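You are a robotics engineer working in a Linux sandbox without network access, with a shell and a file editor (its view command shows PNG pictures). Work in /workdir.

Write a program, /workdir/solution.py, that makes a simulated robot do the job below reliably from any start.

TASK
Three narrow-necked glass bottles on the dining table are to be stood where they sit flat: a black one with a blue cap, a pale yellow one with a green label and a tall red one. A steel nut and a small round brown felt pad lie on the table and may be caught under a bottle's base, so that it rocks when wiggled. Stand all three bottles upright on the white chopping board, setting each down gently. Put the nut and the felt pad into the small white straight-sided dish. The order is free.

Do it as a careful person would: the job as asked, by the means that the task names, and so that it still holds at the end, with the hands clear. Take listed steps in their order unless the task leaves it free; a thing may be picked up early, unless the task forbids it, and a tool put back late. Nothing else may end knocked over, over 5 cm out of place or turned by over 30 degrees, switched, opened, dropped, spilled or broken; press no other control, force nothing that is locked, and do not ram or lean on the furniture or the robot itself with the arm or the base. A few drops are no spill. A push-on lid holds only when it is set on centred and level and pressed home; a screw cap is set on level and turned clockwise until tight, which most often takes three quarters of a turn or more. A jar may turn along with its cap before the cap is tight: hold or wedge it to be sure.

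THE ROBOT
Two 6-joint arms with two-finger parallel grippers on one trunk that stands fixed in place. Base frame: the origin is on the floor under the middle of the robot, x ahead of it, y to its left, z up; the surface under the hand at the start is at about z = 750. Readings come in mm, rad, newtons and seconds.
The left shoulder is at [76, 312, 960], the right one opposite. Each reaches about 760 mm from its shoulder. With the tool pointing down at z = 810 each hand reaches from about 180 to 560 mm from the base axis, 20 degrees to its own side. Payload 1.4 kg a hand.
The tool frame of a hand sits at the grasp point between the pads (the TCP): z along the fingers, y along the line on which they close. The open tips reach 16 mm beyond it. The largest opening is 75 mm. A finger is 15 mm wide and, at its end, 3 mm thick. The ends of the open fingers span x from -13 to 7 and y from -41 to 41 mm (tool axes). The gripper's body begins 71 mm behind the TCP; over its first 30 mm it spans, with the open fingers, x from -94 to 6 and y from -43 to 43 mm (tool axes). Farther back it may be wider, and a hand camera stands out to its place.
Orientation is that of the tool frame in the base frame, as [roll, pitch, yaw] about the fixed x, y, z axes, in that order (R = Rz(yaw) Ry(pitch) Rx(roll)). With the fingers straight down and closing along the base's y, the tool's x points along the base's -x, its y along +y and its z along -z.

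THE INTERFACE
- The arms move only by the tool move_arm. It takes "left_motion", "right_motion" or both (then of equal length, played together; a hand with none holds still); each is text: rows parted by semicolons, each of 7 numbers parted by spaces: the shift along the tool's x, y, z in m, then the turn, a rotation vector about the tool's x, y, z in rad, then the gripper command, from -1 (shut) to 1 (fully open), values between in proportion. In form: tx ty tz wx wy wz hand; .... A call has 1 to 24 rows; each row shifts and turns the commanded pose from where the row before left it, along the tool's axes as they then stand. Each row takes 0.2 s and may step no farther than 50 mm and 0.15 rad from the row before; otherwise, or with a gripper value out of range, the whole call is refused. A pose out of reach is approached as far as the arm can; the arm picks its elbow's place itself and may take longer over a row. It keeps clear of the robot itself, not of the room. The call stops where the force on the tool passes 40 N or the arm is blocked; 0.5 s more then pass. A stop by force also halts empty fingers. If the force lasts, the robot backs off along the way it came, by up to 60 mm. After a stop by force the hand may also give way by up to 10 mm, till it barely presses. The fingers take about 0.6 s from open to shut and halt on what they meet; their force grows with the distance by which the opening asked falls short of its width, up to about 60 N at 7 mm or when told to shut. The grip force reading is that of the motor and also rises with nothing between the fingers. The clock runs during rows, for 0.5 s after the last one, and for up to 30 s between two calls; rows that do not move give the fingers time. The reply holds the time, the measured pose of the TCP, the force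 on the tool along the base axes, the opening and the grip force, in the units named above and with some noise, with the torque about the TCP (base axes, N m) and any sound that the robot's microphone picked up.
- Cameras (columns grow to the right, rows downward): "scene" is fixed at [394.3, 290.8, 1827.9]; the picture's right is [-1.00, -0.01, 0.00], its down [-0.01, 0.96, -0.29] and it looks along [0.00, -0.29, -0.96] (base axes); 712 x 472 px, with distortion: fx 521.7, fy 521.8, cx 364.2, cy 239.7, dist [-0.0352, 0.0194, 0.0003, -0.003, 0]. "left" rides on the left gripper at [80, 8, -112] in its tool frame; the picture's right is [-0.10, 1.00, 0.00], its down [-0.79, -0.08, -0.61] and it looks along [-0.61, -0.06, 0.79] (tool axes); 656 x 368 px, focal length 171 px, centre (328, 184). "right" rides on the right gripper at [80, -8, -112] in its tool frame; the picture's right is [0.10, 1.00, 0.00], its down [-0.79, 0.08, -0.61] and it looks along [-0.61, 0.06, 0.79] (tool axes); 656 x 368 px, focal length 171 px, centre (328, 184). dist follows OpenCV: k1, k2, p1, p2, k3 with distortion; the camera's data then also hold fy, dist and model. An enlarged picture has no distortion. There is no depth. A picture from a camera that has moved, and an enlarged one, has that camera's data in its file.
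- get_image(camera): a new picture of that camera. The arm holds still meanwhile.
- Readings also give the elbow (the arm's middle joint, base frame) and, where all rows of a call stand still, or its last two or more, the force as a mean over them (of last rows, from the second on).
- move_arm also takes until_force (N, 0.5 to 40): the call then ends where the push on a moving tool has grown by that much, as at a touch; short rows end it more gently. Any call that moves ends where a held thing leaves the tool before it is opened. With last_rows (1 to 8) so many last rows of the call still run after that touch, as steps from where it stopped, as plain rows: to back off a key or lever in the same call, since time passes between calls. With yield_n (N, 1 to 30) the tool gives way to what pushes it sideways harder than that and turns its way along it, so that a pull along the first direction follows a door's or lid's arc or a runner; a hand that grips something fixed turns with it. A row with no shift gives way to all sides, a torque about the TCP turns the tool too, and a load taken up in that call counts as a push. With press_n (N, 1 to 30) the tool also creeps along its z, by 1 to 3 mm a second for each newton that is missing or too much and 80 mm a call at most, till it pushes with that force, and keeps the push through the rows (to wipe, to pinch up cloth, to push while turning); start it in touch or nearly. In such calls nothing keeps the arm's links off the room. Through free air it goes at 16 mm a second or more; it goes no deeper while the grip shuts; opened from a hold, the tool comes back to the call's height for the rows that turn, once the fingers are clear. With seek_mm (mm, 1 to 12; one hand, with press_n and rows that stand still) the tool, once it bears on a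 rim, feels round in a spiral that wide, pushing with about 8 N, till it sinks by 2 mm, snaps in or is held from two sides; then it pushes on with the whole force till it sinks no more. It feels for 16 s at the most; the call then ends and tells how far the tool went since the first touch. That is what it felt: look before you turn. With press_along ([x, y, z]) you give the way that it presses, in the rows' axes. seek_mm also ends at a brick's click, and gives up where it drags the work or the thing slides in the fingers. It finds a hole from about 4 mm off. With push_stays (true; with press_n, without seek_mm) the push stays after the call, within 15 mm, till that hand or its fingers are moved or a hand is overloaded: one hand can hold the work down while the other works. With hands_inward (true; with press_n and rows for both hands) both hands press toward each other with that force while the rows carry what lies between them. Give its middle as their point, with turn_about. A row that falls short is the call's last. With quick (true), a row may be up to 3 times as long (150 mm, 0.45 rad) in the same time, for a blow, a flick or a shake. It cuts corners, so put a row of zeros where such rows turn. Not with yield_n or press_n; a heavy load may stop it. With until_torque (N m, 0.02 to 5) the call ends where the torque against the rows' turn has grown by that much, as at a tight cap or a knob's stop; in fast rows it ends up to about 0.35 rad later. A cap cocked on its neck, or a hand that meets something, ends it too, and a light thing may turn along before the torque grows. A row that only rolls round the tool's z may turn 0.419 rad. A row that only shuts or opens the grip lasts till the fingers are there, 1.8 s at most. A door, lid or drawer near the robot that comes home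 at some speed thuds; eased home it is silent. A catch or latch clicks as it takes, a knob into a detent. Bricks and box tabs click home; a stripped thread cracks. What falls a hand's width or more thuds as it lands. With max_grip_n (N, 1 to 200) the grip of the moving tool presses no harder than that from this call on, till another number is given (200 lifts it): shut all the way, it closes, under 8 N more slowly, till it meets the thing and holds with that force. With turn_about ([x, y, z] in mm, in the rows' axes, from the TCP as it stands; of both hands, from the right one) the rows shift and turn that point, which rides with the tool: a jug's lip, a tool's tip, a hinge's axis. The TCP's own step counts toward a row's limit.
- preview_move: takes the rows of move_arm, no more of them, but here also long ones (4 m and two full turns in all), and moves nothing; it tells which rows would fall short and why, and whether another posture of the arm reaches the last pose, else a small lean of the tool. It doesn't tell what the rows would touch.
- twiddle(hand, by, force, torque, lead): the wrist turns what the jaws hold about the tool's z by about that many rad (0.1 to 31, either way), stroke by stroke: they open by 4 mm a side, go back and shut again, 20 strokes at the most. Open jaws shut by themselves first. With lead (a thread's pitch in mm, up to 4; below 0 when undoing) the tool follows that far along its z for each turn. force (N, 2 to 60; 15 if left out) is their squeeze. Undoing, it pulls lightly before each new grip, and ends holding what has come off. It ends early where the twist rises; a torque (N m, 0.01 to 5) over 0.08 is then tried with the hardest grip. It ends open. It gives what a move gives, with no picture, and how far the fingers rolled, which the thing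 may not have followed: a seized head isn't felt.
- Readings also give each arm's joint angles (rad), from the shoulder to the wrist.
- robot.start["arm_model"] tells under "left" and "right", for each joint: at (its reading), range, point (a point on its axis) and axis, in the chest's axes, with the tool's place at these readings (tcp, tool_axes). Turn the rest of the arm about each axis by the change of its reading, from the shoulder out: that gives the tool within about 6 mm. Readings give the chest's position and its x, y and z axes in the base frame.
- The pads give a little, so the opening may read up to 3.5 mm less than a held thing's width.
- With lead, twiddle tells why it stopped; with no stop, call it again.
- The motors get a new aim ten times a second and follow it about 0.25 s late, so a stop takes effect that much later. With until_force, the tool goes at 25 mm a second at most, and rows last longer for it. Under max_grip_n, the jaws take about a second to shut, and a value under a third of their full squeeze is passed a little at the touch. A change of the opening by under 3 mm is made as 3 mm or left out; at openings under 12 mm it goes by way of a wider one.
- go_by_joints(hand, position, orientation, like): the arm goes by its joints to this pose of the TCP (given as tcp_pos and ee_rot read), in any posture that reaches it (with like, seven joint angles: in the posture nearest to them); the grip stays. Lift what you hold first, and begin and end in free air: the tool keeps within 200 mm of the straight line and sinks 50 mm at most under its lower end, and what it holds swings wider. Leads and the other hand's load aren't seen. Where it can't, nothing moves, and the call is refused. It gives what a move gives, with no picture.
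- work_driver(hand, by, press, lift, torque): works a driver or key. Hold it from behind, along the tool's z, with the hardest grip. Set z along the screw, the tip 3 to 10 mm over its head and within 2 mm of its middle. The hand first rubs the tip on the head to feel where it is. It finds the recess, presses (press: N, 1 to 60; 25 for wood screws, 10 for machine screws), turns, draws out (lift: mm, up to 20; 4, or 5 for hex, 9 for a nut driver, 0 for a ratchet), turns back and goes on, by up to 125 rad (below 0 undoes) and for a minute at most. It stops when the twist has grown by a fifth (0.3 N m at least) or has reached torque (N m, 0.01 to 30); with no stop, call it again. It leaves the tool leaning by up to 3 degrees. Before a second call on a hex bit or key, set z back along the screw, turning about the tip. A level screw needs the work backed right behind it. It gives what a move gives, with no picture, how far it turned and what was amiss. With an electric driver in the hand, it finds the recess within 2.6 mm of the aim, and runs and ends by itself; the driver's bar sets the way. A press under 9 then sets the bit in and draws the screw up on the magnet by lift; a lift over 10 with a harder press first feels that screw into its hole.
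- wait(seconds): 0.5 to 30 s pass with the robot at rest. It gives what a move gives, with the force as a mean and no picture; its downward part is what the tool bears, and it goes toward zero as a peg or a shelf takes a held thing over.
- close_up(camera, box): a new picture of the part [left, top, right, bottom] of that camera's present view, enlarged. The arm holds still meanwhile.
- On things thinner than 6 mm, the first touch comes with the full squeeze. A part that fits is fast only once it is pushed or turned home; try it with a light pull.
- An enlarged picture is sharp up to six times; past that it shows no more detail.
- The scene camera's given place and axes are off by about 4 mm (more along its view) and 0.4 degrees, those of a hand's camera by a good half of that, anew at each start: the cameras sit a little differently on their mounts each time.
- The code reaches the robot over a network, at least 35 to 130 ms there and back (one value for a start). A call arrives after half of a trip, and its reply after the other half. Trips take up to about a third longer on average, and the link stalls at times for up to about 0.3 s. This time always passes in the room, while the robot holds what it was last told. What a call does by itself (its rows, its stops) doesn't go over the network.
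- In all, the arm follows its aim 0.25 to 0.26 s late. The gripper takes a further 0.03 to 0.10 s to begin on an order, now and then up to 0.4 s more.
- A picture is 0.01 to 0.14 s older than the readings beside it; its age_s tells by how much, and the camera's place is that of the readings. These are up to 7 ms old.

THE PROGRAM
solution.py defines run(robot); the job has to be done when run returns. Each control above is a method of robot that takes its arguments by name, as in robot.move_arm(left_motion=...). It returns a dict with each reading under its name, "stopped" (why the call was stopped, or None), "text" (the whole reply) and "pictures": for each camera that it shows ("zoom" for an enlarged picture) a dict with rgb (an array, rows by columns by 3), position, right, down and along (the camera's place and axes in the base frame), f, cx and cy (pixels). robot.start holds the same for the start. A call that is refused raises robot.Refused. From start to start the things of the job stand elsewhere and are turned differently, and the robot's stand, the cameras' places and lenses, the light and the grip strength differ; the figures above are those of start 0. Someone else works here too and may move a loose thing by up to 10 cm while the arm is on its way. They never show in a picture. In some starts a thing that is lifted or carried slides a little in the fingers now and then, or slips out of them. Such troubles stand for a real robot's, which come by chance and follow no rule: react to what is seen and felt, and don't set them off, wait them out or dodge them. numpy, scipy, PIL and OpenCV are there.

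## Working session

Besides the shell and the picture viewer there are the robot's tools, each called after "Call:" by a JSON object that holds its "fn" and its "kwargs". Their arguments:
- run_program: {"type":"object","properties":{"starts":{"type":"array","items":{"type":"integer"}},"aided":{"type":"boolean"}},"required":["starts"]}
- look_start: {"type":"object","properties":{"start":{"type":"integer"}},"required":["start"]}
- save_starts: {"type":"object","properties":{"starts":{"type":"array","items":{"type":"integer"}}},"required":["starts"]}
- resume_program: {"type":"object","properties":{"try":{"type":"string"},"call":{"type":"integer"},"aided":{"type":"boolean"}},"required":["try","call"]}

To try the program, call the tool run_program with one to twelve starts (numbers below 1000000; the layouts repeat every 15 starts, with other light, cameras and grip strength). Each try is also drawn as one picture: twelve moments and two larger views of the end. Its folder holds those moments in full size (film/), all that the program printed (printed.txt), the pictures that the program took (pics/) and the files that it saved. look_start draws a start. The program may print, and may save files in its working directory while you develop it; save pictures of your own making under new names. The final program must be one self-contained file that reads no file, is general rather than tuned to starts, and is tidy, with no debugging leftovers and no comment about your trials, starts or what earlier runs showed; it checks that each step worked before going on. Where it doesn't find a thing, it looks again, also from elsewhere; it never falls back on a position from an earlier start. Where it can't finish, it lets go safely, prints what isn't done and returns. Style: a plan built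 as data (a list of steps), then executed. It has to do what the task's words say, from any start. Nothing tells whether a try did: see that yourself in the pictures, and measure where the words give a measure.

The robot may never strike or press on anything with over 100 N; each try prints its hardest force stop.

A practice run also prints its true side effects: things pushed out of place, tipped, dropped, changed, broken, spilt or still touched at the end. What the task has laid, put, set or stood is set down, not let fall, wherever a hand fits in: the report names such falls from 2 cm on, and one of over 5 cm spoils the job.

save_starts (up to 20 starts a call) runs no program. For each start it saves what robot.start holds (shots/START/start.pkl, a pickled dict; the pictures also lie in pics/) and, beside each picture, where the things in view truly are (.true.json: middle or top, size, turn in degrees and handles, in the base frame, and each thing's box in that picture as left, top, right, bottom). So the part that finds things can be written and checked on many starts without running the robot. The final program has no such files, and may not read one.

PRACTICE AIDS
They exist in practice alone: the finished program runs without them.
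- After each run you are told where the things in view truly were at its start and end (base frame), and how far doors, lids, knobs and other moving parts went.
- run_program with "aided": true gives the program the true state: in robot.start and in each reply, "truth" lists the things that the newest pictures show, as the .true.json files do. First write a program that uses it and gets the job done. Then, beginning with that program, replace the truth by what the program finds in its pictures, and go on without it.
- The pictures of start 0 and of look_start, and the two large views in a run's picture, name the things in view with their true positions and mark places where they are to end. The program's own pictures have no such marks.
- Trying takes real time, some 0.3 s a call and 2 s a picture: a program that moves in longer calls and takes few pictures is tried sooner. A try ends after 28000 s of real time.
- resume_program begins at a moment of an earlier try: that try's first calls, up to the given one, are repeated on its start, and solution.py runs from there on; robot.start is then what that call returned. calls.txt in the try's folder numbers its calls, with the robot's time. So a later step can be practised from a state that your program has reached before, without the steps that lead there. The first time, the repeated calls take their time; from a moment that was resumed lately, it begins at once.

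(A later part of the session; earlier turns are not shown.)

```bash
cd /workdir && cat src/60_hand.py dev/e3.py dev/rec.py dev/truth.py
```

```text
# ---------------------------------------------------------------- moving a hand

STIFFNESS = np.array([80.0, 80.0, 80.0, 10.0, 10.0, 10.0])  # N m a rad
DEAD_BAND = np.array([3.0, 8.0, 8.0, 6.0, 3.0, 4.0]) / 1000  # rad by which friction holds a joint back


def sag_per_newton(hand, q):
    """How far each joint's command has to lead for one newton hanging from the TCP."""
    height = arm_points(hand, q + 1e-4 * np.vstack([np.zeros(6), np.eye(6)]))[3][:, 2]
    return (height[1:] - height[0]) / 0.1 / STIFFNESS


class Hand:
    """One arm.  Poses given to it are true ones: it allows for sag, friction and the twist of its readings."""

    def __init__(self, robot, name):
        self.robot, self.name, self.reading = robot, name, robot.start
        self.twist = np.eye(3)  # from the tool's axes as read to the true ones
        self.opening = FULL_OPENING
        self.sync()

    def sync(self):
        """Take the measured pose as the commanded one, as the robot does after a stop."""
        self.aim, self.goal = self.read_pose(), self.joints
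        self.load = 0.0  # newtons that the arm is told to bear
        self.offset, self.drift = np.zeros(6), np.zeros(6)

    def read(self, key):
        return self.reading[f"{self.name}_{key}"]

    def read_pose(self):
        return np.array(self.read("tcp_pos"), float), Rotation.from_euler("xyz", self.read("ee_rot")).as_matrix()

    @property
    def tcp(self):
        return self.read_pose()[0]

    @property
    def axes(self):
        return self.twist @ self.read_pose()[1]

    @property
    def joints(self):
        return joints_for(self.name, *self.read_pose())[0]

    def deflection(self):
        return joints_for(self.name, *self.aim)[0] - self.joints - DEAD_BAND * self.drift

    def borne(self):
        """The weight that hangs from the hand, told by how far the joints give; below 0 it presses down."""
        sag = sag_per_newton(self.name, self.joints) / DEAD_BAND
        return sag @ ((self.deflection() - self.offset) / DEAD_BAND) / (sag @ sag)

    def send(self, rows, **options):
        """Run rows of shift (mm) and turn."""
        grip = 2 * self.opening / FULL_OPENING - 1
        text = "; ".join(" ".join(f"{v:.6f}" for v in (*row[:3] / 1000, *row[3:], grip)) for row in rows)
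        self.reading = self.robot.move_arm(**{f"{self.name}_motion": text}, **options)
        if self.reading["stopped"]:
            self.sync()
            raise Trouble(f"the {self.name} arm was stopped: {self.reading['stopped']}")

    def follow(self, way, speed, load=None):
        """Pass through joint angles, easing in and out, while the load goes over to a new value."""
        way = np.vstack([self.goal, way])
        loads = np.linspace(self.load, self.load if load is None else load, len(way))
        points, axes = arm_points(self.name, way)[3:]
        turns = Rotation.from_matrix(axes)
        effort = np.max([np.linalg.norm(np.diff(points, axis=0), axis=1) / (0.2 * speed), abs(np.diff(loads)) / 0.8,
                         (turns[:-1].inv() * turns[1:]).magnitude() / np.clip(speed / 1200, 0.03, 0.115)], 0)
        run = np.concatenate([[0], np.cumsum(effort + 1e-6)])
        calls = int(np.ceil(run[-1] / 22))
        count = int(np.ceil(run[-1] / calls)) + (2 if run[-1] > 2 else 1)
        pace = np.minimum(3, np.minimum(np.arange(1, count + 1), np.arange(count, 0, -1)))
        self.goal = self.joints
        for call in range(calls):
            rows = []
            for station in (call + np.cumsum(pace) / pace.sum()) / calls * run[-1]:
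                q = np.array([np.interp(station, run, joint) for joint in way.T])
                self.drift = np.clip(self.drift + (q - self.goal) / 0.002, -1, 1)
                self.goal, self.load = q, np.interp(station, run, loads)
                lead = self.offset + DEAD_BAND * self.drift + self.load * sag_per_newton(self.name, q)
                point, frame = arm_points(self.name, q + lead)[3:]
                rows.append(np.concatenate([(point - self.aim[0]) @ self.aim[1], rotation_vector(self.aim[1].T @ frame)]))
                self.aim = point, frame
            self.send(rows)
            if abs(self.joints - self.goal).max() > 0.2:
                self.sync()
                raise Trouble(f"the {self.name} arm does not follow")

    def learn(self):
        """In free air: take up what the model of the joints leaves over."""
        if self.load:
            self.load = max(0.01, self.borne())
        left_over = self.deflection() - self.load * sag_per_newton(self.name, self.joints)
        self.offset += 0.4 * (np.clip(left_over, -0.03, 0.03) - self.offset)

    def move(self, points, axes, speed=120, load=None):
        """Straight lines through poses, the last of which may be in touch with something."""
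        points = np.vstack([arm_points(self.name, self.goal)[3], points])
        axes = np.broadcast_to(self.twist.T @ axes, (len(points) - 1, 3, 3))
        turns = Rotation.from_matrix(np.concatenate([[arm_points(self.name, self.goal)[4]], axes]))
        stations = np.linspace(0, len(points) - 1, max(9, 3 * len(points)))[1:]
        dense = np.stack([np.interp(stations, range(len(points)), axis) for axis in points.T], -1)
        way, slack = joints_for(self.name, dense, Slerp(range(len(points)), turns)(stations).as_matrix())
        if slack.min() < -3:
            raise Trouble(f"that is out of the {self.name} arm's reach")
        self.follow(np.clip(way, JOINT_LOW + 0.02, JOINT_HIGH - 0.02), speed, load)

    def go(self, points, axes, speed=120, tolerance=np.inf):
        """A move that ends in free air, corrected until it is within tolerance of its end."""
        self.move(points, axes, speed)
        self.learn()
        point, axes = np.reshape(points, (-1, 3))[-1], np.reshape(axes, (-1, 3, 3))[-1]
        for _ in range(3):
            if np.linalg.norm(point - self.tcp) < tolerance:
                break
            self.move(point, axes, 40)
            self.learn()

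    def set_grip(self, opening, force=200):
        """Open or shut the fingers; returns the opening that they came to."""
        self.opening = float(np.clip(opening, 0, FULL_OPENING))
        self.send(np.zeros((2, 6)), max_grip_n=force)
        return self.read("opening")

    def travel(self, q, posts):
        """Go to a posture by the joints, round or over the posts."""
        self.twist = np.eye(3)
        self.follow(route(self.name, self.goal, q, posts)[1:], 200)
        self.learn()

    def park(self, posts):
        self.travel(np.concatenate([[PARK_SWING[self.name]], TUCKED[1:]]), posts)

    def look(self):
        """A picture of the hand camera, which also tells how the hand is truly turned."""
        picture = self.robot.get_image(camera=self.name)["pictures"][self.name]
        self.twist = room_twist(View(picture), self.twist)
        return View(picture, self.twist, self.tcp)

    def close_up(self, view, point, reach):
        picture = self.robot.close_up(camera=self.name, box=view.box_around(point, reach))["pictures"]["zoom"]
        return View(picture, self.twist, self.tcp)


INV = {v: k for k, v in TRUE_NAMES.items()}
def run(robot):
    robot = Rec(robot)
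    try: main(robot)
    finally: robot.save()
def main(robot):
    hands = {h: Hand(robot, h) for h in ARM_BASE}
    T = lambda n: robot.truth[INV[n]]
    def st(hand, tag, name):
        t = T(name)
        log(f'{robot.n:3d} {tag:8s}', hand.tcp, 'err', hand.tcp-arm_points(hand.name, hand.goal)[3], ((hand.joints-hand.goal)*1000).round().astype(int), f'w {hand.load:.1f} {hand.borne():.1f} op', hand.read('opening'), 'tw', np.degrees(rotation_vector(hand.twist)), '|', np.array(t['centre']).astype(int), t['tilt'])
    def survey(tiles):
        robot.tag = 'scene'
        v = View(robot.get_image(camera='scene')['pictures']['scene'])
        if tiles:
            robot.tag = 'tile'
            for x in range(0, 712-230, 158):
                for y in range(0, 472-150, 105):
                    P = v.on_level(np.array([[x+i*237, y+j*157] for i in (.25, .5, .75) for j in (.25, .5, .75)], float), TABLE)
                    if np.any((P[:, 0] > 260) & (P[:, 0] < 600) & (abs(P[:, 1]+20) < 360)):
                        robot.close_up(camera='scene', box=[x, y, x+237, y+157])
        return true_layout(list(robot.truth.values()))
    for h in hands.values():
        q = h.joints
        h.follow(along_path([q, np.r_[q[0], TUCKED[1:]], np.r_[PARK_SWING[h.name], TUCKED[1:]]], .06)[1:], 200)
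    layout = survey(True)
    todo = [*BOTTLES, *SMALLS]
    for _ in range(8):
        plan = make_plan(layout, [n for n in todo if not layout.done(n) and T(n)['tilt'] < 30 or n in SMALLS and not layout.done(n)])
        if not plan: break
        s = plan[0]
        log(s.name, s.hand, np.round(np.degrees([v for v in s[2:6] if np.ndim(v) == 0])), s[5] if np.ndim(s[5]) else '', round(s.cost))
        hand = hands[s.hand]; name = s.name
        try:
          if name in BOTTLES:
            H = BOTTLES[name].height
            axes = tool_axes(s.pick_yaw, s.pitch)
            goal = lambda: at_height(T(name)['centre'], T(name)['foot_top_z'][1]-GRIP_DEPTH)
            g = goal()
            def check():
                if np.linalg.norm(goal()-g) > 8: raise Trouble('moved')
            hand.travel(joints_for(s.hand, g-BOTTLE_VIEW*axes[:, 2], axes)[0], layout.posts())
            robot.tag = ('cap_far', name); v = hand.look(); hand.close_up(v, g, 70); st(hand, 'view', name); check()
            hand.go(g-40*axes[:, 2], axes)
            robot.tag = ('cap_near', name); hand.close_up(hand.look(), g, 40); st(hand, 'near', name); check()
            hand.go(g, axes, 60, 3); st(hand, 'at', name); check()
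            robot.tag = ('cap_at', name); hand.close_up(hand.look(), g, 40)
            hand.set_grip(0); st(hand, 'shut', name)
            g = hand.tcp; axes = hand.axes
            load = {25: 3.3, 28: 3.9, 34: 6.}[BOTTLES[name].radius]
            for k in range(8):
                hand.move(g+5*UP, axes, 40, load); st(hand, 'take', name)
                if hand.tcp[2]-g[2] > 3: break
                load = hand.borne()+1
            hand.learn()
            _, level, path = bottle_path(layout, name, g[:2], s.spot)
            pts = at_height(along_path(path, 20), g[2]+level-TABLE)
            hand.go(pts[0], axes, 50, 4); st(hand, 'lifted', name)
            robot.tag = ('cap_lifted', name); v = hand.look(); st(hand, 'lifted', name)
            turn = lambda yaw: rotation((np.asarray(yaw)[..., None]-s.pick_yaw)*UP)@axes
            hand.go(pts, turn(carry_yaws(s.hand, pts, s.pick_yaw, s.place_yaw)), 100); st(hand, 'carried', name)
            robot.tag = ('cap_over', name); v = hand.look(); hand.close_up(v, hand.tcp, 40); st(hand, 'over', name)
            robot.tag = ('scene_over', name); robot.get_image(camera='scene')
            axes = turn(s.place_yaw)
            hand.go(pts[-1], axes, 40, 3); st(hand, 'righted', name)
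            down = at_height(pts[-1], g[2]+BOARD_HEIGHT)
            hand.move(down, axes, 15); st(hand, 'down', name)
            hand.move(down, axes, 15, 0.); st(hand, 'unloaded', name)
            hand.set_grip(60); st(hand, 'open', name)
            hand.go(hand.tcp-BOTTLE_VIEW*axes[:, 2], axes, 80); st(hand, 'back', name)
          else:
            axes = tool_axes(s.pick_yaw, s.pick_pitch)
            c = np.array(T(name)['centre'])
            def check():
                if np.linalg.norm(T(name)['centre']-c) > 8: raise Trouble('moved')
            goal = lambda up: tcp_over(at_height(c, TABLE+up), axes)
            hand.opening = SMALL_OPENING
            hand.travel(joints_for(s.hand, goal(SMALL_VIEW), axes)[0], layout.posts())
            robot.tag = ('small_far', name); v = hand.look(); hand.close_up(v, c, 60); st(hand, 'view', name); check()
            hand.go(goal(15), axes, 80, 3)
            robot.tag = ('small_near', name); v = hand.look(); hand.close_up(v, c, 25); st(hand, 'near', name); check()
            g = goal(0)
            hand.move(goal(-7), axes, 25); st(hand, 'down', name); check()
            robot.tag = ('small_down', name); v = hand.look(); hand.close_up(v, c, 25)
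            hand.set_grip(0, 20); st(hand, 'shut', name)
            hand.go(g+20*UP, axes, 50); st(hand, 'lifted', name)
            robot.tag = ('small_held', name); v = hand.look(); hand.close_up(v, hand.tcp+14*axes[:, 2], 25)
            hand.go(g+60*UP, axes, 80)
            axes = tool_axes(s.drop_yaw, s.drop_pitch)
            goal = lambda up: tcp_over(at_height(drop_point(np.array(T('dish')['centre'][:2]), s.drop_yaw, s.drop_pitch), TABLE+up), axes)
            hand.go(goal(60), axes, 120); st(hand, 'over', name)
            robot.tag = ('dish_over', name); v = hand.look(); hand.close_up(v, np.array(T('dish')['centre']), 70)
            hand.go(goal(52), axes, 40, 3); st(hand, 'over', name)
            hand.move(goal(5), axes, 40); st(hand, 'down', name)
            hand.set_grip(hand.read('opening')+7); st(hand, 'open', name)
            hand.go(goal(70), axes, 80); st(hand, 'up', name); st(hand, 'up', 'dish')
            robot.tag = ('dish_after', name); v = hand.look(); hand.close_up(v, np.array(T('dish')['centre']), 60)
        except Trouble as e:
            log('TROUBLE', e); st(hand, 'trouble', name)
            robot.tag = ('trouble', name); hand.look(); robot.get_image(camera='scene')
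            hand.move(hand.tcp, hand.axes, 40, 0.); st(hand, 'trouble', name)
            hand.set_grip(60); hand.go(hand.tcp-70*hand.axes[:, 2], hand.axes); st(hand, 'trouble', name)
        hand.opening = 75
        hand.park(true_layout(list(robot.truth.values())).posts())
        layout = survey(False)
    survey(True)
import pickle, time
np.set_printoptions(precision=1, suppress=True, linewidth=200)
LOG = open('log.txt', 'w')
def log(*a):
    print(*a, file=LOG, flush=True)
class Rec:
    def __init__(self, robot):
        self.r, self.start, self.Refused = robot, robot.start, robot.Refused
        self.n, self.meta, self.tag, self.truth = 0, [], None, {}
        self.last = {k: v for k, v in robot.start.items() if k not in ('pictures', 'arm_model', 'text')}
        self.keep(robot.start); self.spent = {}; self.t0 = time.time()
    def keep(self, r):
        for t in r.get('truth', []): self.truth[t['name']] = t
    def __getattr__(self, name):
        def call(**kw):
            t0 = time.time(); r = getattr(self.r, name)(**kw); self.spent[name] = self.spent.get(name, 0)+time.time()-t0; self.n += 1; self.keep(r)
            if 'time' in r: self.last = {k: v for k, v in r.items() if k not in ('pictures', 'text', 'truth')}
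            self.meta.append(dict(n=self.n, call=name, kw=kw, tag=self.tag, last=self.last, truth=dict(self.truth), text=r['text'][:300] if r['stopped'] else None))
            if r['stopped']: log('   STOP', self.n, r['stopped'])
            snd = [l for l in r['text'].split('\n') if 'sound' in l.lower() or 'heard' in l.lower()]
            if snd: log('   SOUND', self.n, snd)
            return r
        return call
    def save(self):
        log('real', round(time.time()-self.t0), {k: round(v) for k, v in self.spent.items()}, 'calls', self.n)
        pickle.dump(self.meta, open('meta.pkl', 'wb'))
TRUE_NAMES = {"soy sauce bottle": "black bottle", "salad dressing bottle": "yellow bottle", "rosehip syrup bottle": "red bottle", "steel nut": "nut", "felt pad": "felt pad", "ramekin": "dish"}
def true_layout(truth):
    places, clutter, board = {}, [], None
    for t in truth:
        if t['name'] in TRUE_NAMES: places[TRUE_NAMES[t['name']]] = np.array(t['centre'][:2])
        elif t['name'] == 'chopping board': board = Board(np.array(t['centre'][:2]), np.radians(t['yaw']))
        else: clutter.append((*t['centre'][:2], max(t['size'][:2])/2, t['foot_top_z'][1]))
    return Layout(places, board, np.array(clutter).reshape(-1, 4))
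```

```bash
cd /workdir && cat dev/base.py && cat dev/t_scene.py && cat dev/t_small.py && ls runs runs/009_start12 && cat runs/009_start12/log.txt | cut -c1-200 | head -80
```

```text
import pickle,json,time,glob,os
for f in ['src/10_head.py','src/20_kin.py','src/30_plan.py','src/40_cam.py','src/45_match.py','src/50_find.py','dev/truth.py']: exec(open('/workdir/'+f).read())
np.set_printoptions(precision=2,suppress=True,linewidth=190)
def load_pic(run,n):
    f=glob.glob(f'{run}/pics/{n+1:03d}_*.png')[0]
    p=json.load(open(f[:-4]+'.json')); p['rgb']=cv2.cvtColor(cv2.imread(f),cv2.COLOR_BGR2RGB); return p
def rpose(r,h): return np.array(r[h+'_tcp_pos'],float),Rotation.from_euler('xyz',r[h+'_ee_rot']).as_matrix()
def jac(h,q):
    p,R=arm_points(h,q)[3:]; J=np.zeros((6,6))
    for i in range(6):
        p2,R2=arm_points(h,q+1e-5*np.eye(6)[i])[3:]; J[:3,i]=(p2-p)/1e-5/1000; J[3:,i]=rotation_vector(R2@R.T)/1e-5
    return J
INV={v:k for k,v in TRUE_NAMES.items()}; INV['board']='chopping board'
def runs(*pats):
    out=[]
    for p in pats: out+=sorted(glob.glob(f'/workdir/runs/{p}'),key=lambda r:(r.split('/')[-1][:3],int(r.split('start')[-1])))
    return [r for r in out if os.path.exists(r+'/meta.pkl')]
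def meta(run):
    M=pickle.load(open(run+'/meta.pkl','rb')); fs=[f for f in sorted(glob.glob(run+'/pics/*.png')) if not os.path.basename(f).startswith('000')]
    for m,f in zip([m for m in M if m['call']!='move_arm'],fs): m['file']=f
    return M
def pic(m):
    f=m['file']; p=json.load(open(f[:-4]+'.json')); p['rgb']=cv2.cvtColor(cv2.imread(f),cv2.COLOR_BGR2RGB); return p
def montage(ims,cols,name='m0.png',labels=None):
    h=max(i.shape[0] for i in ims); w=max(i.shape[1] for i in ims); rows=-(-len(ims)//cols)
    out=np.zeros((rows*h,cols*w,3),np.uint8)
    for k,i in enumerate(ims):
        if i.ndim==2: i=np.dstack([i]*3)
        i=np.ascontiguousarray(np.clip(i,0,255).astype(np.uint8))
        if labels: cv2.putText(i,str(labels[k]),(2,11),0,.4,(0,255,0),1)
        out[k//cols*h:k//cols*h+i.shape[0],k%cols*w:k%cols*w+i.shape[1]]=i
    cv2.imwrite('/workdir/'+name,out[...,::-1])
def grid(c,half,step,z):
    a=np.arange(-half,half+step/2,step); return at_height(np.stack(np.meshgrid(c[0]+a,c[1]+a,indexing='ij'),-1),z)
def hand_of(m): return m['kw']['camera']
def hand_views(M):
    """yield (m, twisted View) for the hand pictures, chaining the twist as the program does"""
    tw={h:np.eye(3) for h in ARM_BASE}
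    for m in M:
        if 'file' not in m or hand_of(m)=='scene': continue
        h=hand_of(m); p=pic(m)
        if m['call']=='get_image':
            if m['tag'][0] in('cap_far','small_far'): tw[h]=np.eye(3)
            tw[h]=room_twist(View(p),tw[h])
        m['twist']=tw[h]; yield m
def cached(run):
    f=run+'/meta2.pkl'
    if not os.path.exists(f):
        M=meta(run); list(hand_views(M)); pickle.dump(M,open(f,'wb'))
    return pickle.load(open(f,'rb'))
def view_of(m):
    if 'twist' in m: return View(pic(m),m['twist'],np.array(m['last'][hand_of(m)+'_tcp_pos'],float))
    return View(pic(m))
def tr(m,name): return m['truth'][INV[name]]

def scene_view(m):
    p=pic(m); v0=View(p); return View(p,room_twist(v0,np.eye(3)),v0.position)
ALL=('006_start2','008*','009*')
def big_view(M,m):
    v=scene_view(m); k=M.index(m) if False else [x['n'] for x in M].index(m['n']); tiles=[]
    for x in M[k+1:]:
        if x['tag']!='tile' or 'file' not in x: break
        t=View(pic(x)); t.axes=t.axes@(View(pic(m)).axes.T@v.axes); tiles.append(t)
    return v.merged(tiles),len(tiles)
_b=best_of; last={}
def best_of(points,score): last['p'],last['s']=points,score; return _b(points,score)
def false(c,r=30):
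    s=last['s']*(np.linalg.norm(last['p'][...,:2]-c[:2],axis=-1)>r); return _b(last['p'],s)
def draw_cyl(im,v,top,r,h,col):
    for z in (0,-h):
        P=v.project(top+at_height(r*heading(np.linspace(0,2*np.pi,50)),z)); cv2.polylines(im,[np.rint(P*16).astype(np.int32)],True,col,1,cv2.LINE_AA,4)
def cross(im,v,p,col):
    u=v.project(p); cv2.drawMarker(im,(int(u[0]),int(u[1])),col,cv2.MARKER_CROSS,14,1)
exec(open('dev/base.py').read())
ims=[];lab=[]
for run in runs(*ALL):
    M=cached(run); S=[m for m in M if m['tag']=='scene' and 'file' in m]
    for m in (S[0],S[-1]) if len(S)>1 else S:
        t0=time.time(); v,k=big_view(M,m); w=table_white(v); out=[]
        for n in [*BOTTLES,'dish',*SMALLS]:
            f=find_bottle(v,w,BOTTLES[n]) if n in BOTTLES else find_dish(v,w,WORK_LOW,WORK_HIGH) if n=='dish' else find_small(v,n,WORK_LOW,WORK_HIGH,TABLE,w); t=tr(m,n); c=np.array(t['centre'])
            p=v.on_level(v.project(f.point),t['foot_top_z'][1]); F=false(c)
            out.append(f"{n[:3]} {f.score:.2f}/{F.score:.2f} {np.linalg.norm((p-c)[:2]):3.0f}")
            if n in SMALLS and m is S[0]: ims.append(v.sample(level_grid(F.point-30,F.point+30,.5,F.point[2]))); lab.append(f'{n[:3]} {F.score:.2f}')
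        print(run[-7:],' | '.join(out),round(time.time()-t0,1))
montage(ims[::2]+ims[1::2],12,labels=lab[::2]+lab[1::2]); cv2.imwrite('m1.png',cv2.resize(v.rgb[...,::-1],None,fx=.5,fy=.5,interpolation=cv2.INTER_AREA))
exec(open('dev/base.py').read())
rng=np.random.default_rng(0); rows=[]; ims=[]; lab=[]
for run in runs(*ALL):
    M=cached(run)
    for m in M:
        if 'twist' in m and m['call']=='close_up' and m['tag'][0] in ('small_far','small_near','small_down','dish_over'):
            k,n=m['tag']; v=view_of(m); h=hand_of(m)
            if k=='dish_over': n='dish'
            t=tr(m,n); c=at_height(t['centre'],t['foot_top_z'][1])
            if not v.sees(c,20): continue
            r={'small_far':40,'dish_over':40}.get(k,22)
            if n=='dish': f=find_dish(v,white_of(v.rgb),c[:2]-r,c[:2]+r)
            else: f=find_small(v,n,c[:2]-r,c[:2]+r,TABLE)
            F=false(f.point,8 if n!='dish' else 15)
            rows.append(dict(run=run,n=m['n'],hand=h,kind=k,name=n,score=f.score,false=F.score,e=f.point-c,c=c,cam=v.position,pose=rpose(m['last'],h),twist=m['twist']))
            if f.score<.7 or f.score-F.score<.2:
                im=np.clip(255*(v.rgb/255.)**.55,0,255).astype(np.uint8); draw_cyl(im,v,f.point,SMALLS[n].radius if n!='dish' else 42,0,(255,0,0)); cross(im,v,c,(0,255,0))
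                ims.append(cv2.resize(im[::-1,::-1],(320,180),interpolation=cv2.INTER_AREA)); lab.append(f'{run[-7:]} {k} {n[:3]} {f.score:.2f}/{F.score:.2f}')
pickle.dump(rows,open('/tmp/small.pkl','wb'))
for k in ('small_far','small_near','small_down','dish_over'):
  for n in (*SMALLS,'dish'):
    R=[r for r in rows if r['kind']==k and r['name']==n]
    if R: print(k,n,len(R),np.sort([r['score'] for r in R])[:5],np.sort([r['false'] for r in R])[-3:],np.std([r['e'][:2] for r in R],0))
print(len(ims)); montage(ims[:20],5,labels=lab)
runs:
002_start12
002_start6
003_start12
003_start6
004_start3
005_start0
006_start1
006_start2
007_start1
008_start1
008_start3
008_start4
008_start5
008_start6
008_start7
009_start10
009_start11
009_start12
009_start13
009_start14
009_start15
009_start16
009_start21
009_start8
009_start9

runs/009_start12:
calls.txt
film
film.png
log.txt
meta.pkl
meta2.pkl
pics
printed.txt
solution.py
yellow bottle left [ 30. -65. -40.] [ 550. -108.] 7
 13 view     [ 296.  -197.5  964.6] err [-1.2 -0.   1.6] [ 0 -5  4 -2 -5 -9] w 0.0 -0.1 op 75.0 tw [-1.   5.8  2.5] | [ 327 -260  845] 0
 16 near     [ 313.1 -227.9  943.5] err [1.  0.8 0.5] [ 2 -1 -1  4  2  2] w 0.0 0.1 op 75.0 tw [-1.3  5.9  2.2] | [ 327 -260  845] 0
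 17 at       [ 327.7 -259.7  924.2] err [0.7 0.3 1.2] [ 3 -3  3 -4 -8  2] w 0.0 -0.1 op 75.0 tw [-1.3  5.9  2.2] | [ 327 -260  845] 0
 20 shut     [ 327.7 -259.9  924.3] err [0.7 0.1 1.3] [ 2 -3  2 -4 -3  3] w 0.0 -0.1 op 30.9 tw [-1.2  5.9  2.2] | [ 327 -260  845] 0
 21 take     [ 328.3 -260.2  926.8] err [ 0.6 -0.3 -2.5] [-1  7 -4  2  5  3] w 3.9 4.0 op 30.9 tw [-1.2  5.9  2.2] | [ 326 -259  845] 1
 22 take     [ 328.5 -260.2  926.8] err [ 0.8 -0.3 -2.5] [-1  6 -2 -3  7  2] w 5.0 4.9 op 30.9 tw [-1.2  5.9  2.2] | [ 326 -259  845] 1
 23 take     [ 329.1 -260.1  927.3] err [ 1.4 -0.2 -2. ] [ 1  7 -6  3  5  1] w 5.9 6.0 op 30.9 tw [-1.2  5.9  2.2] | [ 326 -260  845] 1
 24 take     [ 331.  -263.2  934.8] err [ 3.3 -3.3  5.5] [  2   1  -2 -26   3   2] w 7.0 5.7 op 30.9 tw [-1.2  5.9  2.2] | [ 329 -265  853] 1
real 49 {'move_arm': 38, 'get_image': 3, 'close_up': 6} calls 25
```

View /workdir/start0/pics/000_scene.png

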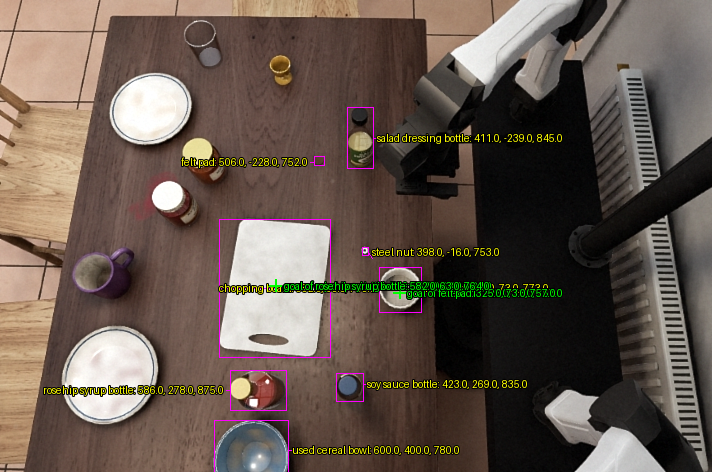

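```bash
cd /workdir && nproc && time python3 dev/t_scene.py 2>&1 | tail -40
```

```text
2
_start2 bla 0.96/-0.00   9 | yel 0.91/0.17  10 | red 0.96/0.40   9 | dis 0.98/0.45   9 | fel 0.84/0.43   9 | nut 0.93/0.46   9 3.7
_start2 bla 0.87/0.03   6 | yel 0.87/0.17   6 | red 0.83/0.40   7 | dis 0.97/0.46   8 | fel 0.86/0.31   9 | nut 0.85/0.50   8 3.7
_start1 bla 0.96/0.01   4 | yel 0.83/0.27   5 | red 0.95/0.39   3 | dis 0.93/0.46   4 | fel 0.76/0.36   4 | nut 0.93/0.46   3 3.5
_start3 bla 0.97/0.25   2 | yel 0.90/0.17   3 | red 0.97/0.36   1 | dis 0.95/0.40   4 | fel 0.89/0.47   3 | nut 0.94/0.46   2 3.5
_start3 bla 0.93/0.26   3 | yel 0.89/0.17   5 | red 0.90/0.36   2 | dis 0.95/0.39   4 | fel 0.86/0.47   3 | nut 0.53/0.46   2 3.6
_start4 bla 0.97/0.08   3 | yel 0.90/0.42   2 | red 0.93/0.35   3 | dis 0.97/0.42   2 | fel 0.85/0.58   2 | nut 0.94/0.73   3 3.6
_start4 bla 0.89/0.09   1 | yel 0.75/0.27   2 | red 0.90/0.34   1 | dis 0.97/0.43   2 | fel 0.86/0.47   2 | nut 0.65/0.65 303 3.3
_start5 bla 0.96/0.32   2 | yel 0.90/0.21   2 | red 0.98/0.16   2 | dis 0.94/0.46   1 | fel 0.80/0.43   1 | nut 0.95/0.46   1 3.3
_start5 bla 0.89/0.32   2 | yel 0.87/0.23   1 | red 0.98/0.20   2 | dis 0.93/0.46   1 | fel 0.87/0.37   1 | nut 0.73/0.52   1 3.4
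_start6 bla 0.96/0.02   3 | yel 0.76/0.22   2 | red 0.94/0.38   3 | dis 0.90/0.54   4 | fel 0.96/0.42   4 | nut 0.94/0.42   4 3.6
_start7 bla 0.97/0.22   1 | yel 0.93/0.43   1 | red 0.96/0.37   2 | dis 0.98/0.43   2 | fel 0.88/0.43   2 | nut 0.95/0.53   2 3.6
_start7 bla 0.91/0.21   3 | yel 0.80/0.17   2 | red 0.90/0.37   2 | dis 0.98/0.43   3 | fel 0.86/0.42   3 | nut 0.50/0.50 286 3.6
_start8 bla 0.95/0.21  10 | yel 0.88/0.25  10 | red 0.93/0.16  11 | dis 0.98/0.28  11 | fel 0.78/0.37  12 | nut 0.95/0.45  11 3.3
_start8 bla 0.90/0.20   6 | yel 0.81/0.19   6 | red 0.91/0.17   5 | dis 0.98/0.30   5 | fel 0.79/0.37   5 | nut 0.90/0.57   6 3.4
_start9 bla 0.96/0.00   1 | yel 0.92/0.32   2 | red 0.96/0.39   3 | dis 0.96/0.25   2 | fel 0.85/0.31   1 | nut 0.95/0.48   2 3.4
_start9 bla 0.90/0.00   1 | yel 0.80/0.28   3 | red 0.89/0.39   2 | dis 0.97/0.37   3 | fel 0.30/0.30 332 | nut 0.84/0.46   3 3.7
start10 bla 0.96/0.31   1 | yel 0.94/0.11   3 | red 0.97/0.36   4 | dis 0.97/0.42   1 | fel 0.91/0.47   1 | nut 0.94/0.75   1 3.5
start10 bla 0.85/0.34   3 | yel 0.85/0.11   2 | red 0.96/0.30   1 | dis 0.96/0.42   1 | fel 0.89/0.51   1 | nut 0.73/0.73 243 3.5
start11 bla 0.97/0.18   2 | yel 0.85/0.25   3 | red 0.86/0.38   2 | dis 0.97/0.42   1 | fel 0.77/0.47   2 | nut 0.95/0.61   1 3.4
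start11 bla 0.87/0.21   1 | yel 0.86/0.25   1 | red 0.84/0.37   1 | dis 0.97/0.42   1 | fel 0.90/0.47   1 | nut 0.56/0.56 291 3.5
start12 bla 0.96/-0.00   5 | yel 0.76/0.34   8 | red 0.96/0.35   5 | dis 0.84/0.52   7 | fel 0.93/0.35   6 | nut 0.95/0.44   5 3.3
start13 bla 0.96/0.36   1 | yel 0.86/0.16   2 | red 0.94/0.17   3 | dis 0.98/0.50   0 | fel 0.90/0.34   2 | nut 0.95/0.73   0 3.6
start13 bla 0.91/0.37   1 | yel 0.88/0.16   4 | red 0.87/0.17   2 | dis 0.98/0.50   2 | fel 0.78/0.54   3 | nut 0.69/0.69 158 3.4
start14 bla 0.96/0.32   7 | yel 0.92/0.26   7 | red 0.98/0.37   6 | dis 0.98/0.54   6 | fel 0.82/0.48   6 | nut 0.94/0.70   6 3.5
start14 bla 0.88/0.29   7 | yel 0.85/0.25   5 | red 0.94/0.36   5 | dis 0.98/0.53   6 | fel 0.87/0.47   8 | nut 0.56/0.56 490 3.4
start15 bla 0.98/0.15   2 | yel 0.90/0.17   1 | red 0.95/0.39   2 | dis 0.98/0.43   2 | fel 0.84/0.53   1 | nut 0.95/0.52   1 3.6
start15 bla 0.37/0.30   4 | yel 0.73/0.24   5 | red 0.98/0.38   2 | dis 0.98/0.44   1 | fel 0.84/0.46   2 | nut 0.62/0.62 171 3.4
start16 bla 0.96/0.18   5 | yel 0.75/0.19   6 | red 0.90/0.25   5 | dis 0.94/0.45   6 | fel 0.76/0.43   6 | nut 0.95/0.41   6 3.6
start16 bla 0.90/0.18   1 | yel 0.75/0.18   1 | red 0.86/0.23   1 | dis 0.94/0.44   2 | fel 0.79/0.37   4 | nut 0.53/0.48   2 3.5
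start21 bla 0.95/0.33   2 | yel 0.82/0.28   2 | red 0.97/0.33   3 | dis 0.96/0.41   1 | fel 0.89/0.37   3 | nut 0.95/0.45   2 3.4
start21 bla 0.89/0.32   4 | yel 0.87/0.29   2 | red 0.96/0.32   3 | dis 0.96/0.44   3 | fel 0.83/0.41   3 | nut 0.94/0.73   2 3.4
real	1m48.845s
user	1m42.745s
sys	0m9.093s
```

```bash
cd /workdir && cut -c1-190 runs/009_start10/log.txt; grep -h STOP runs/00[89]*/log.txt | cut -c1-200
```

```text
yellow bottle left [ 30. -65. -16.] [590. -24.] 11
 14 view     [ 267.2 -151.6  964.1] err [-0.8  0.5  1.1] [ 0 -5  5 -3 -4  0] w 0.0 -0.1 op 75.0 tw [-0.  -1.3  1.2] | [ 297 -215  845] 0
 17 near     [ 281.8 -183.8  943.8] err [-0.7 -0.3  0.8] [-4 -2 -1  3  8 -2] w 0.0 0.1 op 75.0 tw [ 0.  -1.2  2. ] | [ 297 -215  845] 0
 18 at       [ 296.3 -214.   922.8] err [-0.7  1.  -0.2] [-1 -4  6 -1  4 -5] w 0.0 -0.0 op 75.0 tw [ 0.  -1.2  2. ] | [ 297 -215  845] 0
 21 shut     [ 297.2 -214.9  924. ] err [0.2 0.1 1. ] [ 0 -3  3 -4  0  0] w 0.0 -0.2 op 30.7 tw [ 0.1 -1.4  1.2] | [ 294 -217  846] 2
 22 take     [ 297.9 -214.8  926.1] err [ 0.7  0.1 -2.9] [ 3  6 -1 -2 -6  2] w 3.9 3.9 op 30.7 tw [ 0.1 -1.4  1.2] | [ 293 -216  846] 2
 23 take     [ 296.3 -215.3  926.7] err [-0.9 -0.4 -2.3] [ 0  4  1 -2 -5  0] w 4.9 4.8 op 30.7 tw [ 0.1 -1.4  1.2] | [ 293 -216  846] 2
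 24 take     [ 297.3 -216.9  929.9] err [ 0.1 -2.   0.9] [ 0  3 -3 -7 -3 -1] w 5.8 5.4 op 30.7 tw [ 0.1 -1.4  1.2] | [ 294 -218  849] 2
 25 lifted   [ 298.2 -217.6  947. ] err [ 1.  -2.7 -0. ] [  1   7  -2 -16  -4  -1] w 4.7 4.7 op 30.7 tw [ 0.1 -1.4  1.2] | [ 295 -220  865] 2
 26 lifted   [ 298.2 -217.6  947. ] err [ 1.  -2.7 -0. ] [  1   7  -2 -16  -4  -1] w 4.7 4.7 op 30.7 tw [ 0.3 -1.2  1.3] | [ 295 -220  865] 2
 27 carried  [589.  -23.5 939.2] err [-1.   0.5 -7.8] [ 1  9  5  0 -6  4] w 4.9 4.9 op 30.7 tw [ 0.3 -1.2  1.3] | [581 -24 861] 3
 29 over     [589.  -23.5 939.2] err [-1.   0.5 -7.8] [ 1  9  5  0 -6  4] w 4.9 4.9 op 30.7 tw [ 0.5 -0.8  0.8] | [581 -24 861] 3
 31 righted  [590.2 -25.1 944.5] err [ 0.2 -1.1 -2.5] [-1  6 -2 -2 -2 -2] w 5.0 5.0 op 30.7 tw [ 0.5 -0.8  0.8] | [585 -25 866] 2
 32 down     [590.1 -22.9 940.1] err [0.1 1.1 5.1] [ 1 -9 -2  6  2  1] w 5.0 5.1 op 30.7 tw [ 0.5 -0.8  0.8] | [585 -24 862] 2
 33 unloaded [586.6 -21.6 932.5] err [-3.4  2.4 -2.5] [ 0 -7 11 11  1  0] w 0.0 0.5 op 30.7 tw [ 0.5 -0.8  0.8] | [581 -22 857] 2
 34 open     [586.5 -21.5 932.5] err [-3.5  2.5 -2.5] [ 0 -7 10 14 -1 -1] w 0.0 0.7 op 59.8 tw [ 0.5 -0.8  0.8] | [580 -19 856] 0
 35 back     [520.    0.4 974.4] err [-0.2  1.4  2.1] [ 2 -5 -2  9 -3  5] w 0.0 0.2 op 59.8 tw [ 0.5 -0.8  0.8] | [580 -19 856] 0
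black bottle left [ 30. -26. -26.] [550.  56.] 4
 40 view     [378.9 140.2 944.3] err [-1.1 -0.7  1.3] [ 0 -7  2  1 -5 -5] w 0.0 0.0 op 74.9 tw [ 0.3 -1.3  2.5] | [442 110 835] 0
 43 near     [411.2 126.5 923. ] err [0.2 1.1 0. ] [ 2 -1 -2  6  3 -3] w 0.0 0.2 op 74.9 tw [ 0.4 -1.3  3.6] | [442 110 835] 0
 44 at       [442.1 110.5 903.7] err [0.1 0.5 0.7] [ 0 -3  2 -1  4 -2] w 0.0 -0.0 op 74.9 tw [ 0.4 -1.3  3.6] | [442 110 835] 0
 47 shut     [442.8 110.4 904.6] err [0.8 0.4 1.6] [ 1 -3  1 -4  1  1] w 0.0 -0.2 op 31.0 tw [ 0.2 -1.   4.9] | [442 109 835] 1
 48 take     [441.8 110.9 906.9] err [-1.   0.5 -2.7] [ 0  4 -1  8  0  0] w 3.3 3.8 op 31.0 tw [ 0.2 -1.   4.9] | [439 110 836] 1
 49 take     [445.  109.4 912.5] err [ 2.2 -1.   2.9] [ 0  0 -3 -9  0  0] w 4.8 4.3 op 31.0 tw [ 0.2 -1.   4.9] | [444 108 842] 1
 50 lifted   [443.8 109.6 930.1] err [ 1.  -0.8  2.5] [ -1  -3   2 -11   0  -1] w 3.7 3.7 op 31.0 tw [ 0.2 -1.   4.9] | [443 109 859] 1
 51 lifted   [443.8 109.6 930.1] err [ 1.  -0.8  2.5] [ -1  -3   2 -11   0  -1] w 3.7 3.7 op 31.0 tw [ 0.6 -1.   4.6] | [443 109 859] 1
 52 carried  [549.7  56.4 928. ] err [-0.3  0.4  0.4] [-1 -3  3 -1  6 -1] w 3.6 3.6 op 31.0 tw [ 0.6 -1.   4.6] | [548  56 856] 1
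 54 over     [549.7  56.4 928. ] err [-0.3  0.4  0.4] [-1 -3  3 -1  6 -1] w 3.6 3.6 op 31.0 tw [ 0.8 -0.8  6.5] | [548  56 856] 1
 56 righted  [549.3  55.6 927.8] err [-0.7 -0.4  0.2] [-1 -2  0  3  0  1] w 3.8 3.8 op 31.0 tw [ 0.8 -0.8  6.5] | [546  52 856] 0
 57 down     [549.4  56.  917.5] err [-0.6  0.   1.9] [-1 -5 -3 10  2  0] w 3.8 4.2 op 31.0 tw [ 0.8 -0.8  6.5] | [547  53 846] 0
 58 unloaded [549.3  56.3 916.2] err [-0.7  0.3  0.6] [ 2 -3  2  2 -8  3] w 0.0 0.0 op 31.0 tw [ 0.8 -0.8  6.5] | [547  53 846] 0
 59 open     [548.8  55.2 916.4] err [-1.2 -0.8  0.8] [-1 -3  1  3 -6  2] w 0.0 0.1 op 60.2 tw [ 0.8 -0.8  6.5] | [548  53 846] 0
 60 back     [488.5  85.4 956.6] err [2.5 0.6 0.5] [ 3  5 -6 -3  1  3] w 0.0 -0.1 op 60.2 tw [ 0.8 -0.8  6.5] | [548  53 846] 0
red bottle left [ 20.  -2. -19.] [630. 104.] 6
 65 view     [ 640.8  273.8 1013.7] err [-1.1 -1.4  3.3] [-2 -8 -1  6 -2 -4] w 0.0 0.1 op 75.0 tw [ 0.1 -0.9  1.5] | [717 272 875] 0
 68 near     [ 678.5  272.3 1000.3] err [-0.9 -1.3  3.6] [-3 -9  8 -7  5 -1] w 0.0 -0.2 op 75.0 tw [ 0.2 -0.9  1.4] | [717 272 875] 0
 69 at       [717.4 271.5 984.3] err [ 0.4 -0.5  1.3] [-1 -1 -1 -3  2  1] w 0.0 -0.1 op 75.0 tw [ 0.2 -0.9  1.4] | [717 272 875] 0
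 72 shut     [717.7 272.2 984.7] err [0.7 0.2 1.7] [-1  0 -2 -2  4  0] w 0.0 -0.1 op 31.4 tw [ 0.2 -0.8  1.4] | [717 270 875] 1
 73 take     [717.8 273.5 988.7] err [ 0.1  1.3 -1. ] [ 3  2 -1  1 -4  0] w 6.0 6.1 op 31.4 tw [ 0.2 -0.8  1.4] | [716 271 875] 1
 77 lifted   [ 718.4  272.5 1002.9] err [ 0.7  0.3 -4.8] [ 0  9 -2  0  1  0] w 7.7 7.7 op 31.4 tw [ 0.2 -0.8  1.4] | [715 272 888] 1
 78 lifted   [ 718.4  272.5 1002.9] err [ 0.7  0.3 -4.8] [ 0  9 -2  0  1  0] w 7.7 7.7 op 31.4 tw [ 0.3 -0.1  1.3] | [715 272 888] 1
 79 carried  [ 630.1  104.2 1008.9] err [0.1 0.2 1.2] [ 1  0 -6  9  1 -6] w 8.1 8.1 op 31.4 tw [ 0.3 -0.1  1.3] | [630 103 896] 1
 81 over     [ 630.1  104.2 1008.9] err [0.1 0.2 1.2] [ 1  0 -6  9  1 -6] w 8.1 8.1 op 31.4 tw [ 0.5 -0.4  1.2] | [630 103 896] 1
 83 righted  [ 630.   104.  1008.9] err [0.  0.  1.2] [-1 -3  3 -6  2  3] w 7.8 7.8 op 31.4 tw [ 0.5 -0.4  1.2] | [631 103 896] 1
 84 down     [ 629.2  104.1 1003.6] err [-0.8  0.1  7.9] [  0 -14  -3   6  -2  -1] w 7.8 7.9 op 31.4 tw [ 0.5 -0.4  1.2] | [630 102 891] 1
 85 unloaded [626.9 104.6 995.7] err [-3.1  0.6  0. ] [ -1 -10   7  11   2   0] w 0.0 0.5 op 31.4 tw [ 0.5 -0.4  1.2] | [627 103 886] 0
 86 open     [627.1 105.3 995.4] err [-2.9  1.3 -0.3] [ 0 -9  8 10  3 -2] w 0.0 0.4 op 60.3 tw [ 0.5 -0.4  1.2] | [627 104 886] 0
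 87 back     [ 554.6  130.4 1024.4] err [-1.2  1.   1.9] [ 1 -8  5  0  0 -1] w 0.0 -0.0 op 60.3 tw [ 0.5 -0.4  1.2] | [627 104 886] 0
nut left [-33.  90. -47.  68.]  1
 92 view     [338.6 115.2 838. ] err [-1.4 -0.8  2. ] [-2 -9  4  1 -4 -2] w 0.0 -0.4 op 49.9 tw [ 1.1 -2.3  0.1] | [340 116 753] 0
 95 near     [338.6 116.4 781.9] err [-1.4  0.4  0.9] [-5 -9 10 -5  8 -4] w 0.0 0.5 op 49.9 tw [ 1.1 -2.3 -0.2] | [296 149 753] 0
TROUBLE moved
 95 trouble  [338.6 116.4 781.9] err [-1.4  0.4  0.9] [-5 -9 10 -5  8 -4] w 0.0 0.5 op 49.9 tw [ 1.1 -2.3 -0.2] | [296 149 753] 0
 98 trouble  [337.8 116.5 780.8] err [-0.8  0.1 -1.1] [-1  3  1 -1  0 -1] w 0.0 0.3 op 49.9 tw [ 1.2 -2.3 -0.2] | [296 149 753] 0
100 trouble  [336.5 116.  849.2] err [-0.9  0.3 -1.5] [ 0  5  0  1 -2  4] w 0.0 0.1 op 60.0 tw [ 1.2 -2.3 -0.2] | [296 149 753] 0
nut left [-33.  90. -47.  68.]  1
105 view     [295.6 149.4 836.1] err [-0.4  0.4  0.1] [ 4 -2  2  0 -9  8] w 0.0 -0.1 op 49.9 tw [ 1.  -2.3  0. ] | [296 149 753] 0
108 near     [294.2 150.7 780.8] err [-1.8  1.7 -0.2] [-1 -1  5  2  5  0] w 0.0 -0.0 op 49.9 tw [ 1.2 -2.4 -0.3] | [296 149 753] 0
109 down     [296.  149.6 765.9] err [0.  0.6 6.9] [  2 -22   0  21  -1   4] w 0.0 -4.3 op 49.9 tw [ 1.2 -2.4 -0.3] | [296 149 753] 0
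112 shut     [297.2 150.1 765.7] err [1.2 1.1 6.7] [  3 -20  -4  21   3   1] w 0.0 -4.2 op 13.6 tw [ 1.2 -2.3 -0.3] | [297 149 753] 0
113 lifted   [297.5 148.3 786.9] err [ 1.5 -0.7  0.9] [ 1 -1 -5  2  0 -3] w 0.0 -0.3 op 13.4 tw [ 1.2 -2.3 -0.3] | [297 148 774] 0
117 over     [420.4 -83.5 829.2] err [-0.1 -0.2  1.7] [ 0 -5  3 -1  0 -1] w 0.0 -0.2 op 13.4 tw [ 1.2 -2.3 -0.2] | [421 -88 816] 22
120 over     [419.7 -83.6 819.1] err [-0.8 -0.3 -0.4] [-2 -4 10 -8  3 -8] w 0.0 -0.3 op 13.4 tw [ 1.  -2.   0.6] | [421 -88 806] 22
121 down     [420.5 -84.3 771.6] err [-0.  -1.  -0.9] [ -1  -1   8 -12  -1   5] w 0.0 -0.9 op 13.1 tw [ 1.  -2.   0.6] | [422 -89 759] 14
122 open     [420.3 -83.8 771.7] err [-0.2 -0.5 -0.8] [ 0  0  3 -6 -3  4] w 0.0 -0.5 op 20.2 tw [ 1.  -2.   0.6] | [421 -88 757] 0
123 up       [421.1 -82.1 832.9] err [ 0.6  1.2 -4.6] [ 2 11 -3  0  0  0] w 0.0 0.4 op 20.2 tw [ 1.  -2.   0.6] | [421 -88 757] 0
123 up       [421.1 -82.1 832.9] err [ 0.6  1.2 -4.6] [ 2 11 -3  0  0  0] w 0.0 0.4 op 20.2 tw [ 1.  -2.   0.6] | [425 -88 773] 0
felt pad right [ 6. 90. 30. 76.]  0
131 view     [ 452.7 -255.   836.9] err [2.7 1.  0.9] [ -1   6 -15   5   9  -4] w 0.0 -0.5 op 49.9 tw [-0.3  0.  -1. ] | [ 450 -256  752] 0
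134 near     [ 449.2 -255.6  781.5] err [-0.8  0.4  0.5] [ 2 -5  7 -3 -3  6] w 0.0 0.2 op 49.9 tw [-1.1  0.2 -1.5] | [ 450 -256  752] 0
135 down     [ 449.3 -257.   765.3] err [-0.7 -1.   6.3] [  1 -12  -5  21  -8   3] w 0.0 -3.8 op 49.9 tw [-1.1  0.2 -1.5] | [ 450 -256  752] 0
138 shut     [ 449.7 -260.1  765.3] err [-0.3 -4.1  6.3] [ -2 -14  -2  18 -17  -6] w 0.0 -3.7 op 21.0 tw [ 2.  -1.7  5.1] | [ 451 -260  752] 0
139 lifted   [ 449.1 -255.7  785.7] err [-0.9  0.3 -0.3] [0 1 0 3 2 1] w 0.0 -0.2 op 21.0 tw [ 2.  -1.7  5.1] | [ 450 -258  772] 3
143 over     [414.9 -94.7 825.5] err [-2.6 -2.4 -1.7] [-1  1  5  7  0 -2] w 0.0 0.6 op 21.0 tw [ 0.  -0.2 -0.6] | [418 -96 811] 13
146 over     [419.1 -91.3 820.5] err [1.6 1.  1.3] [ -1  -5   4 -11   3  -2] w 0.0 -0.8 op 21.0 tw [-0.8 -0.1 -0.7] | [422 -91 806] 14
147 down     [417.4 -92.6 777.7] err [-0.1 -0.3  5.5] [  1 -15   1  11  -3   3] w 0.0 -0.9 op 20.8 tw [-0.8 -0.1 -0.7] | [421 -92 764] 13
148 open     [416.9 -92.7 778.1] err [-0.6 -0.4  5.9] [  1 -14  -2  18  -2   2] w 0.0 -0.6 op 27.8 tw [-0.8 -0.1 -0.7] | [421 -92 762] 0
149 up       [417.8 -92.8 835.7] err [ 0.3 -0.5 -1.5] [ 0  4  0 -2 -2  1] w 0.0 0.3 op 27.8 tw [-0.8 -0.1 -0.7] | [421 -92 762] 0
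149 up       [417.8 -92.8 835.7] err [ 0.3 -0.5 -1.5] [ 0  4  0 -2 -2  1] w 0.0 0.3 op 27.8 tw [-0.8 -0.1 -0.7] | [425 -88 773] 0
real 317 {'move_arm': 260, 'get_image': 28, 'close_up': 22} calls 160
   STOP 25 stopped in row 3 (left hand): the arm was blocked; the commanded pose is now the measured one
   STOP 25 stopped in row 3 (right hand): the held thing left the tool; the commanded pose is now the measured one
   STOP 54 stopped in row 7 (right hand): the held thing left the tool; the commanded pose is now the measured one
   STOP 54 stopped in row 1 (left hand): the held thing left the tool; the commanded pose is now the measured one
   STOP 141 stopped in row 14 (right hand): the held thing left the tool; the commanded pose is now the measured one
   STOP 171 stopped in row 3 (left hand): the held thing left the tool; the commanded pose is now the measured one
```

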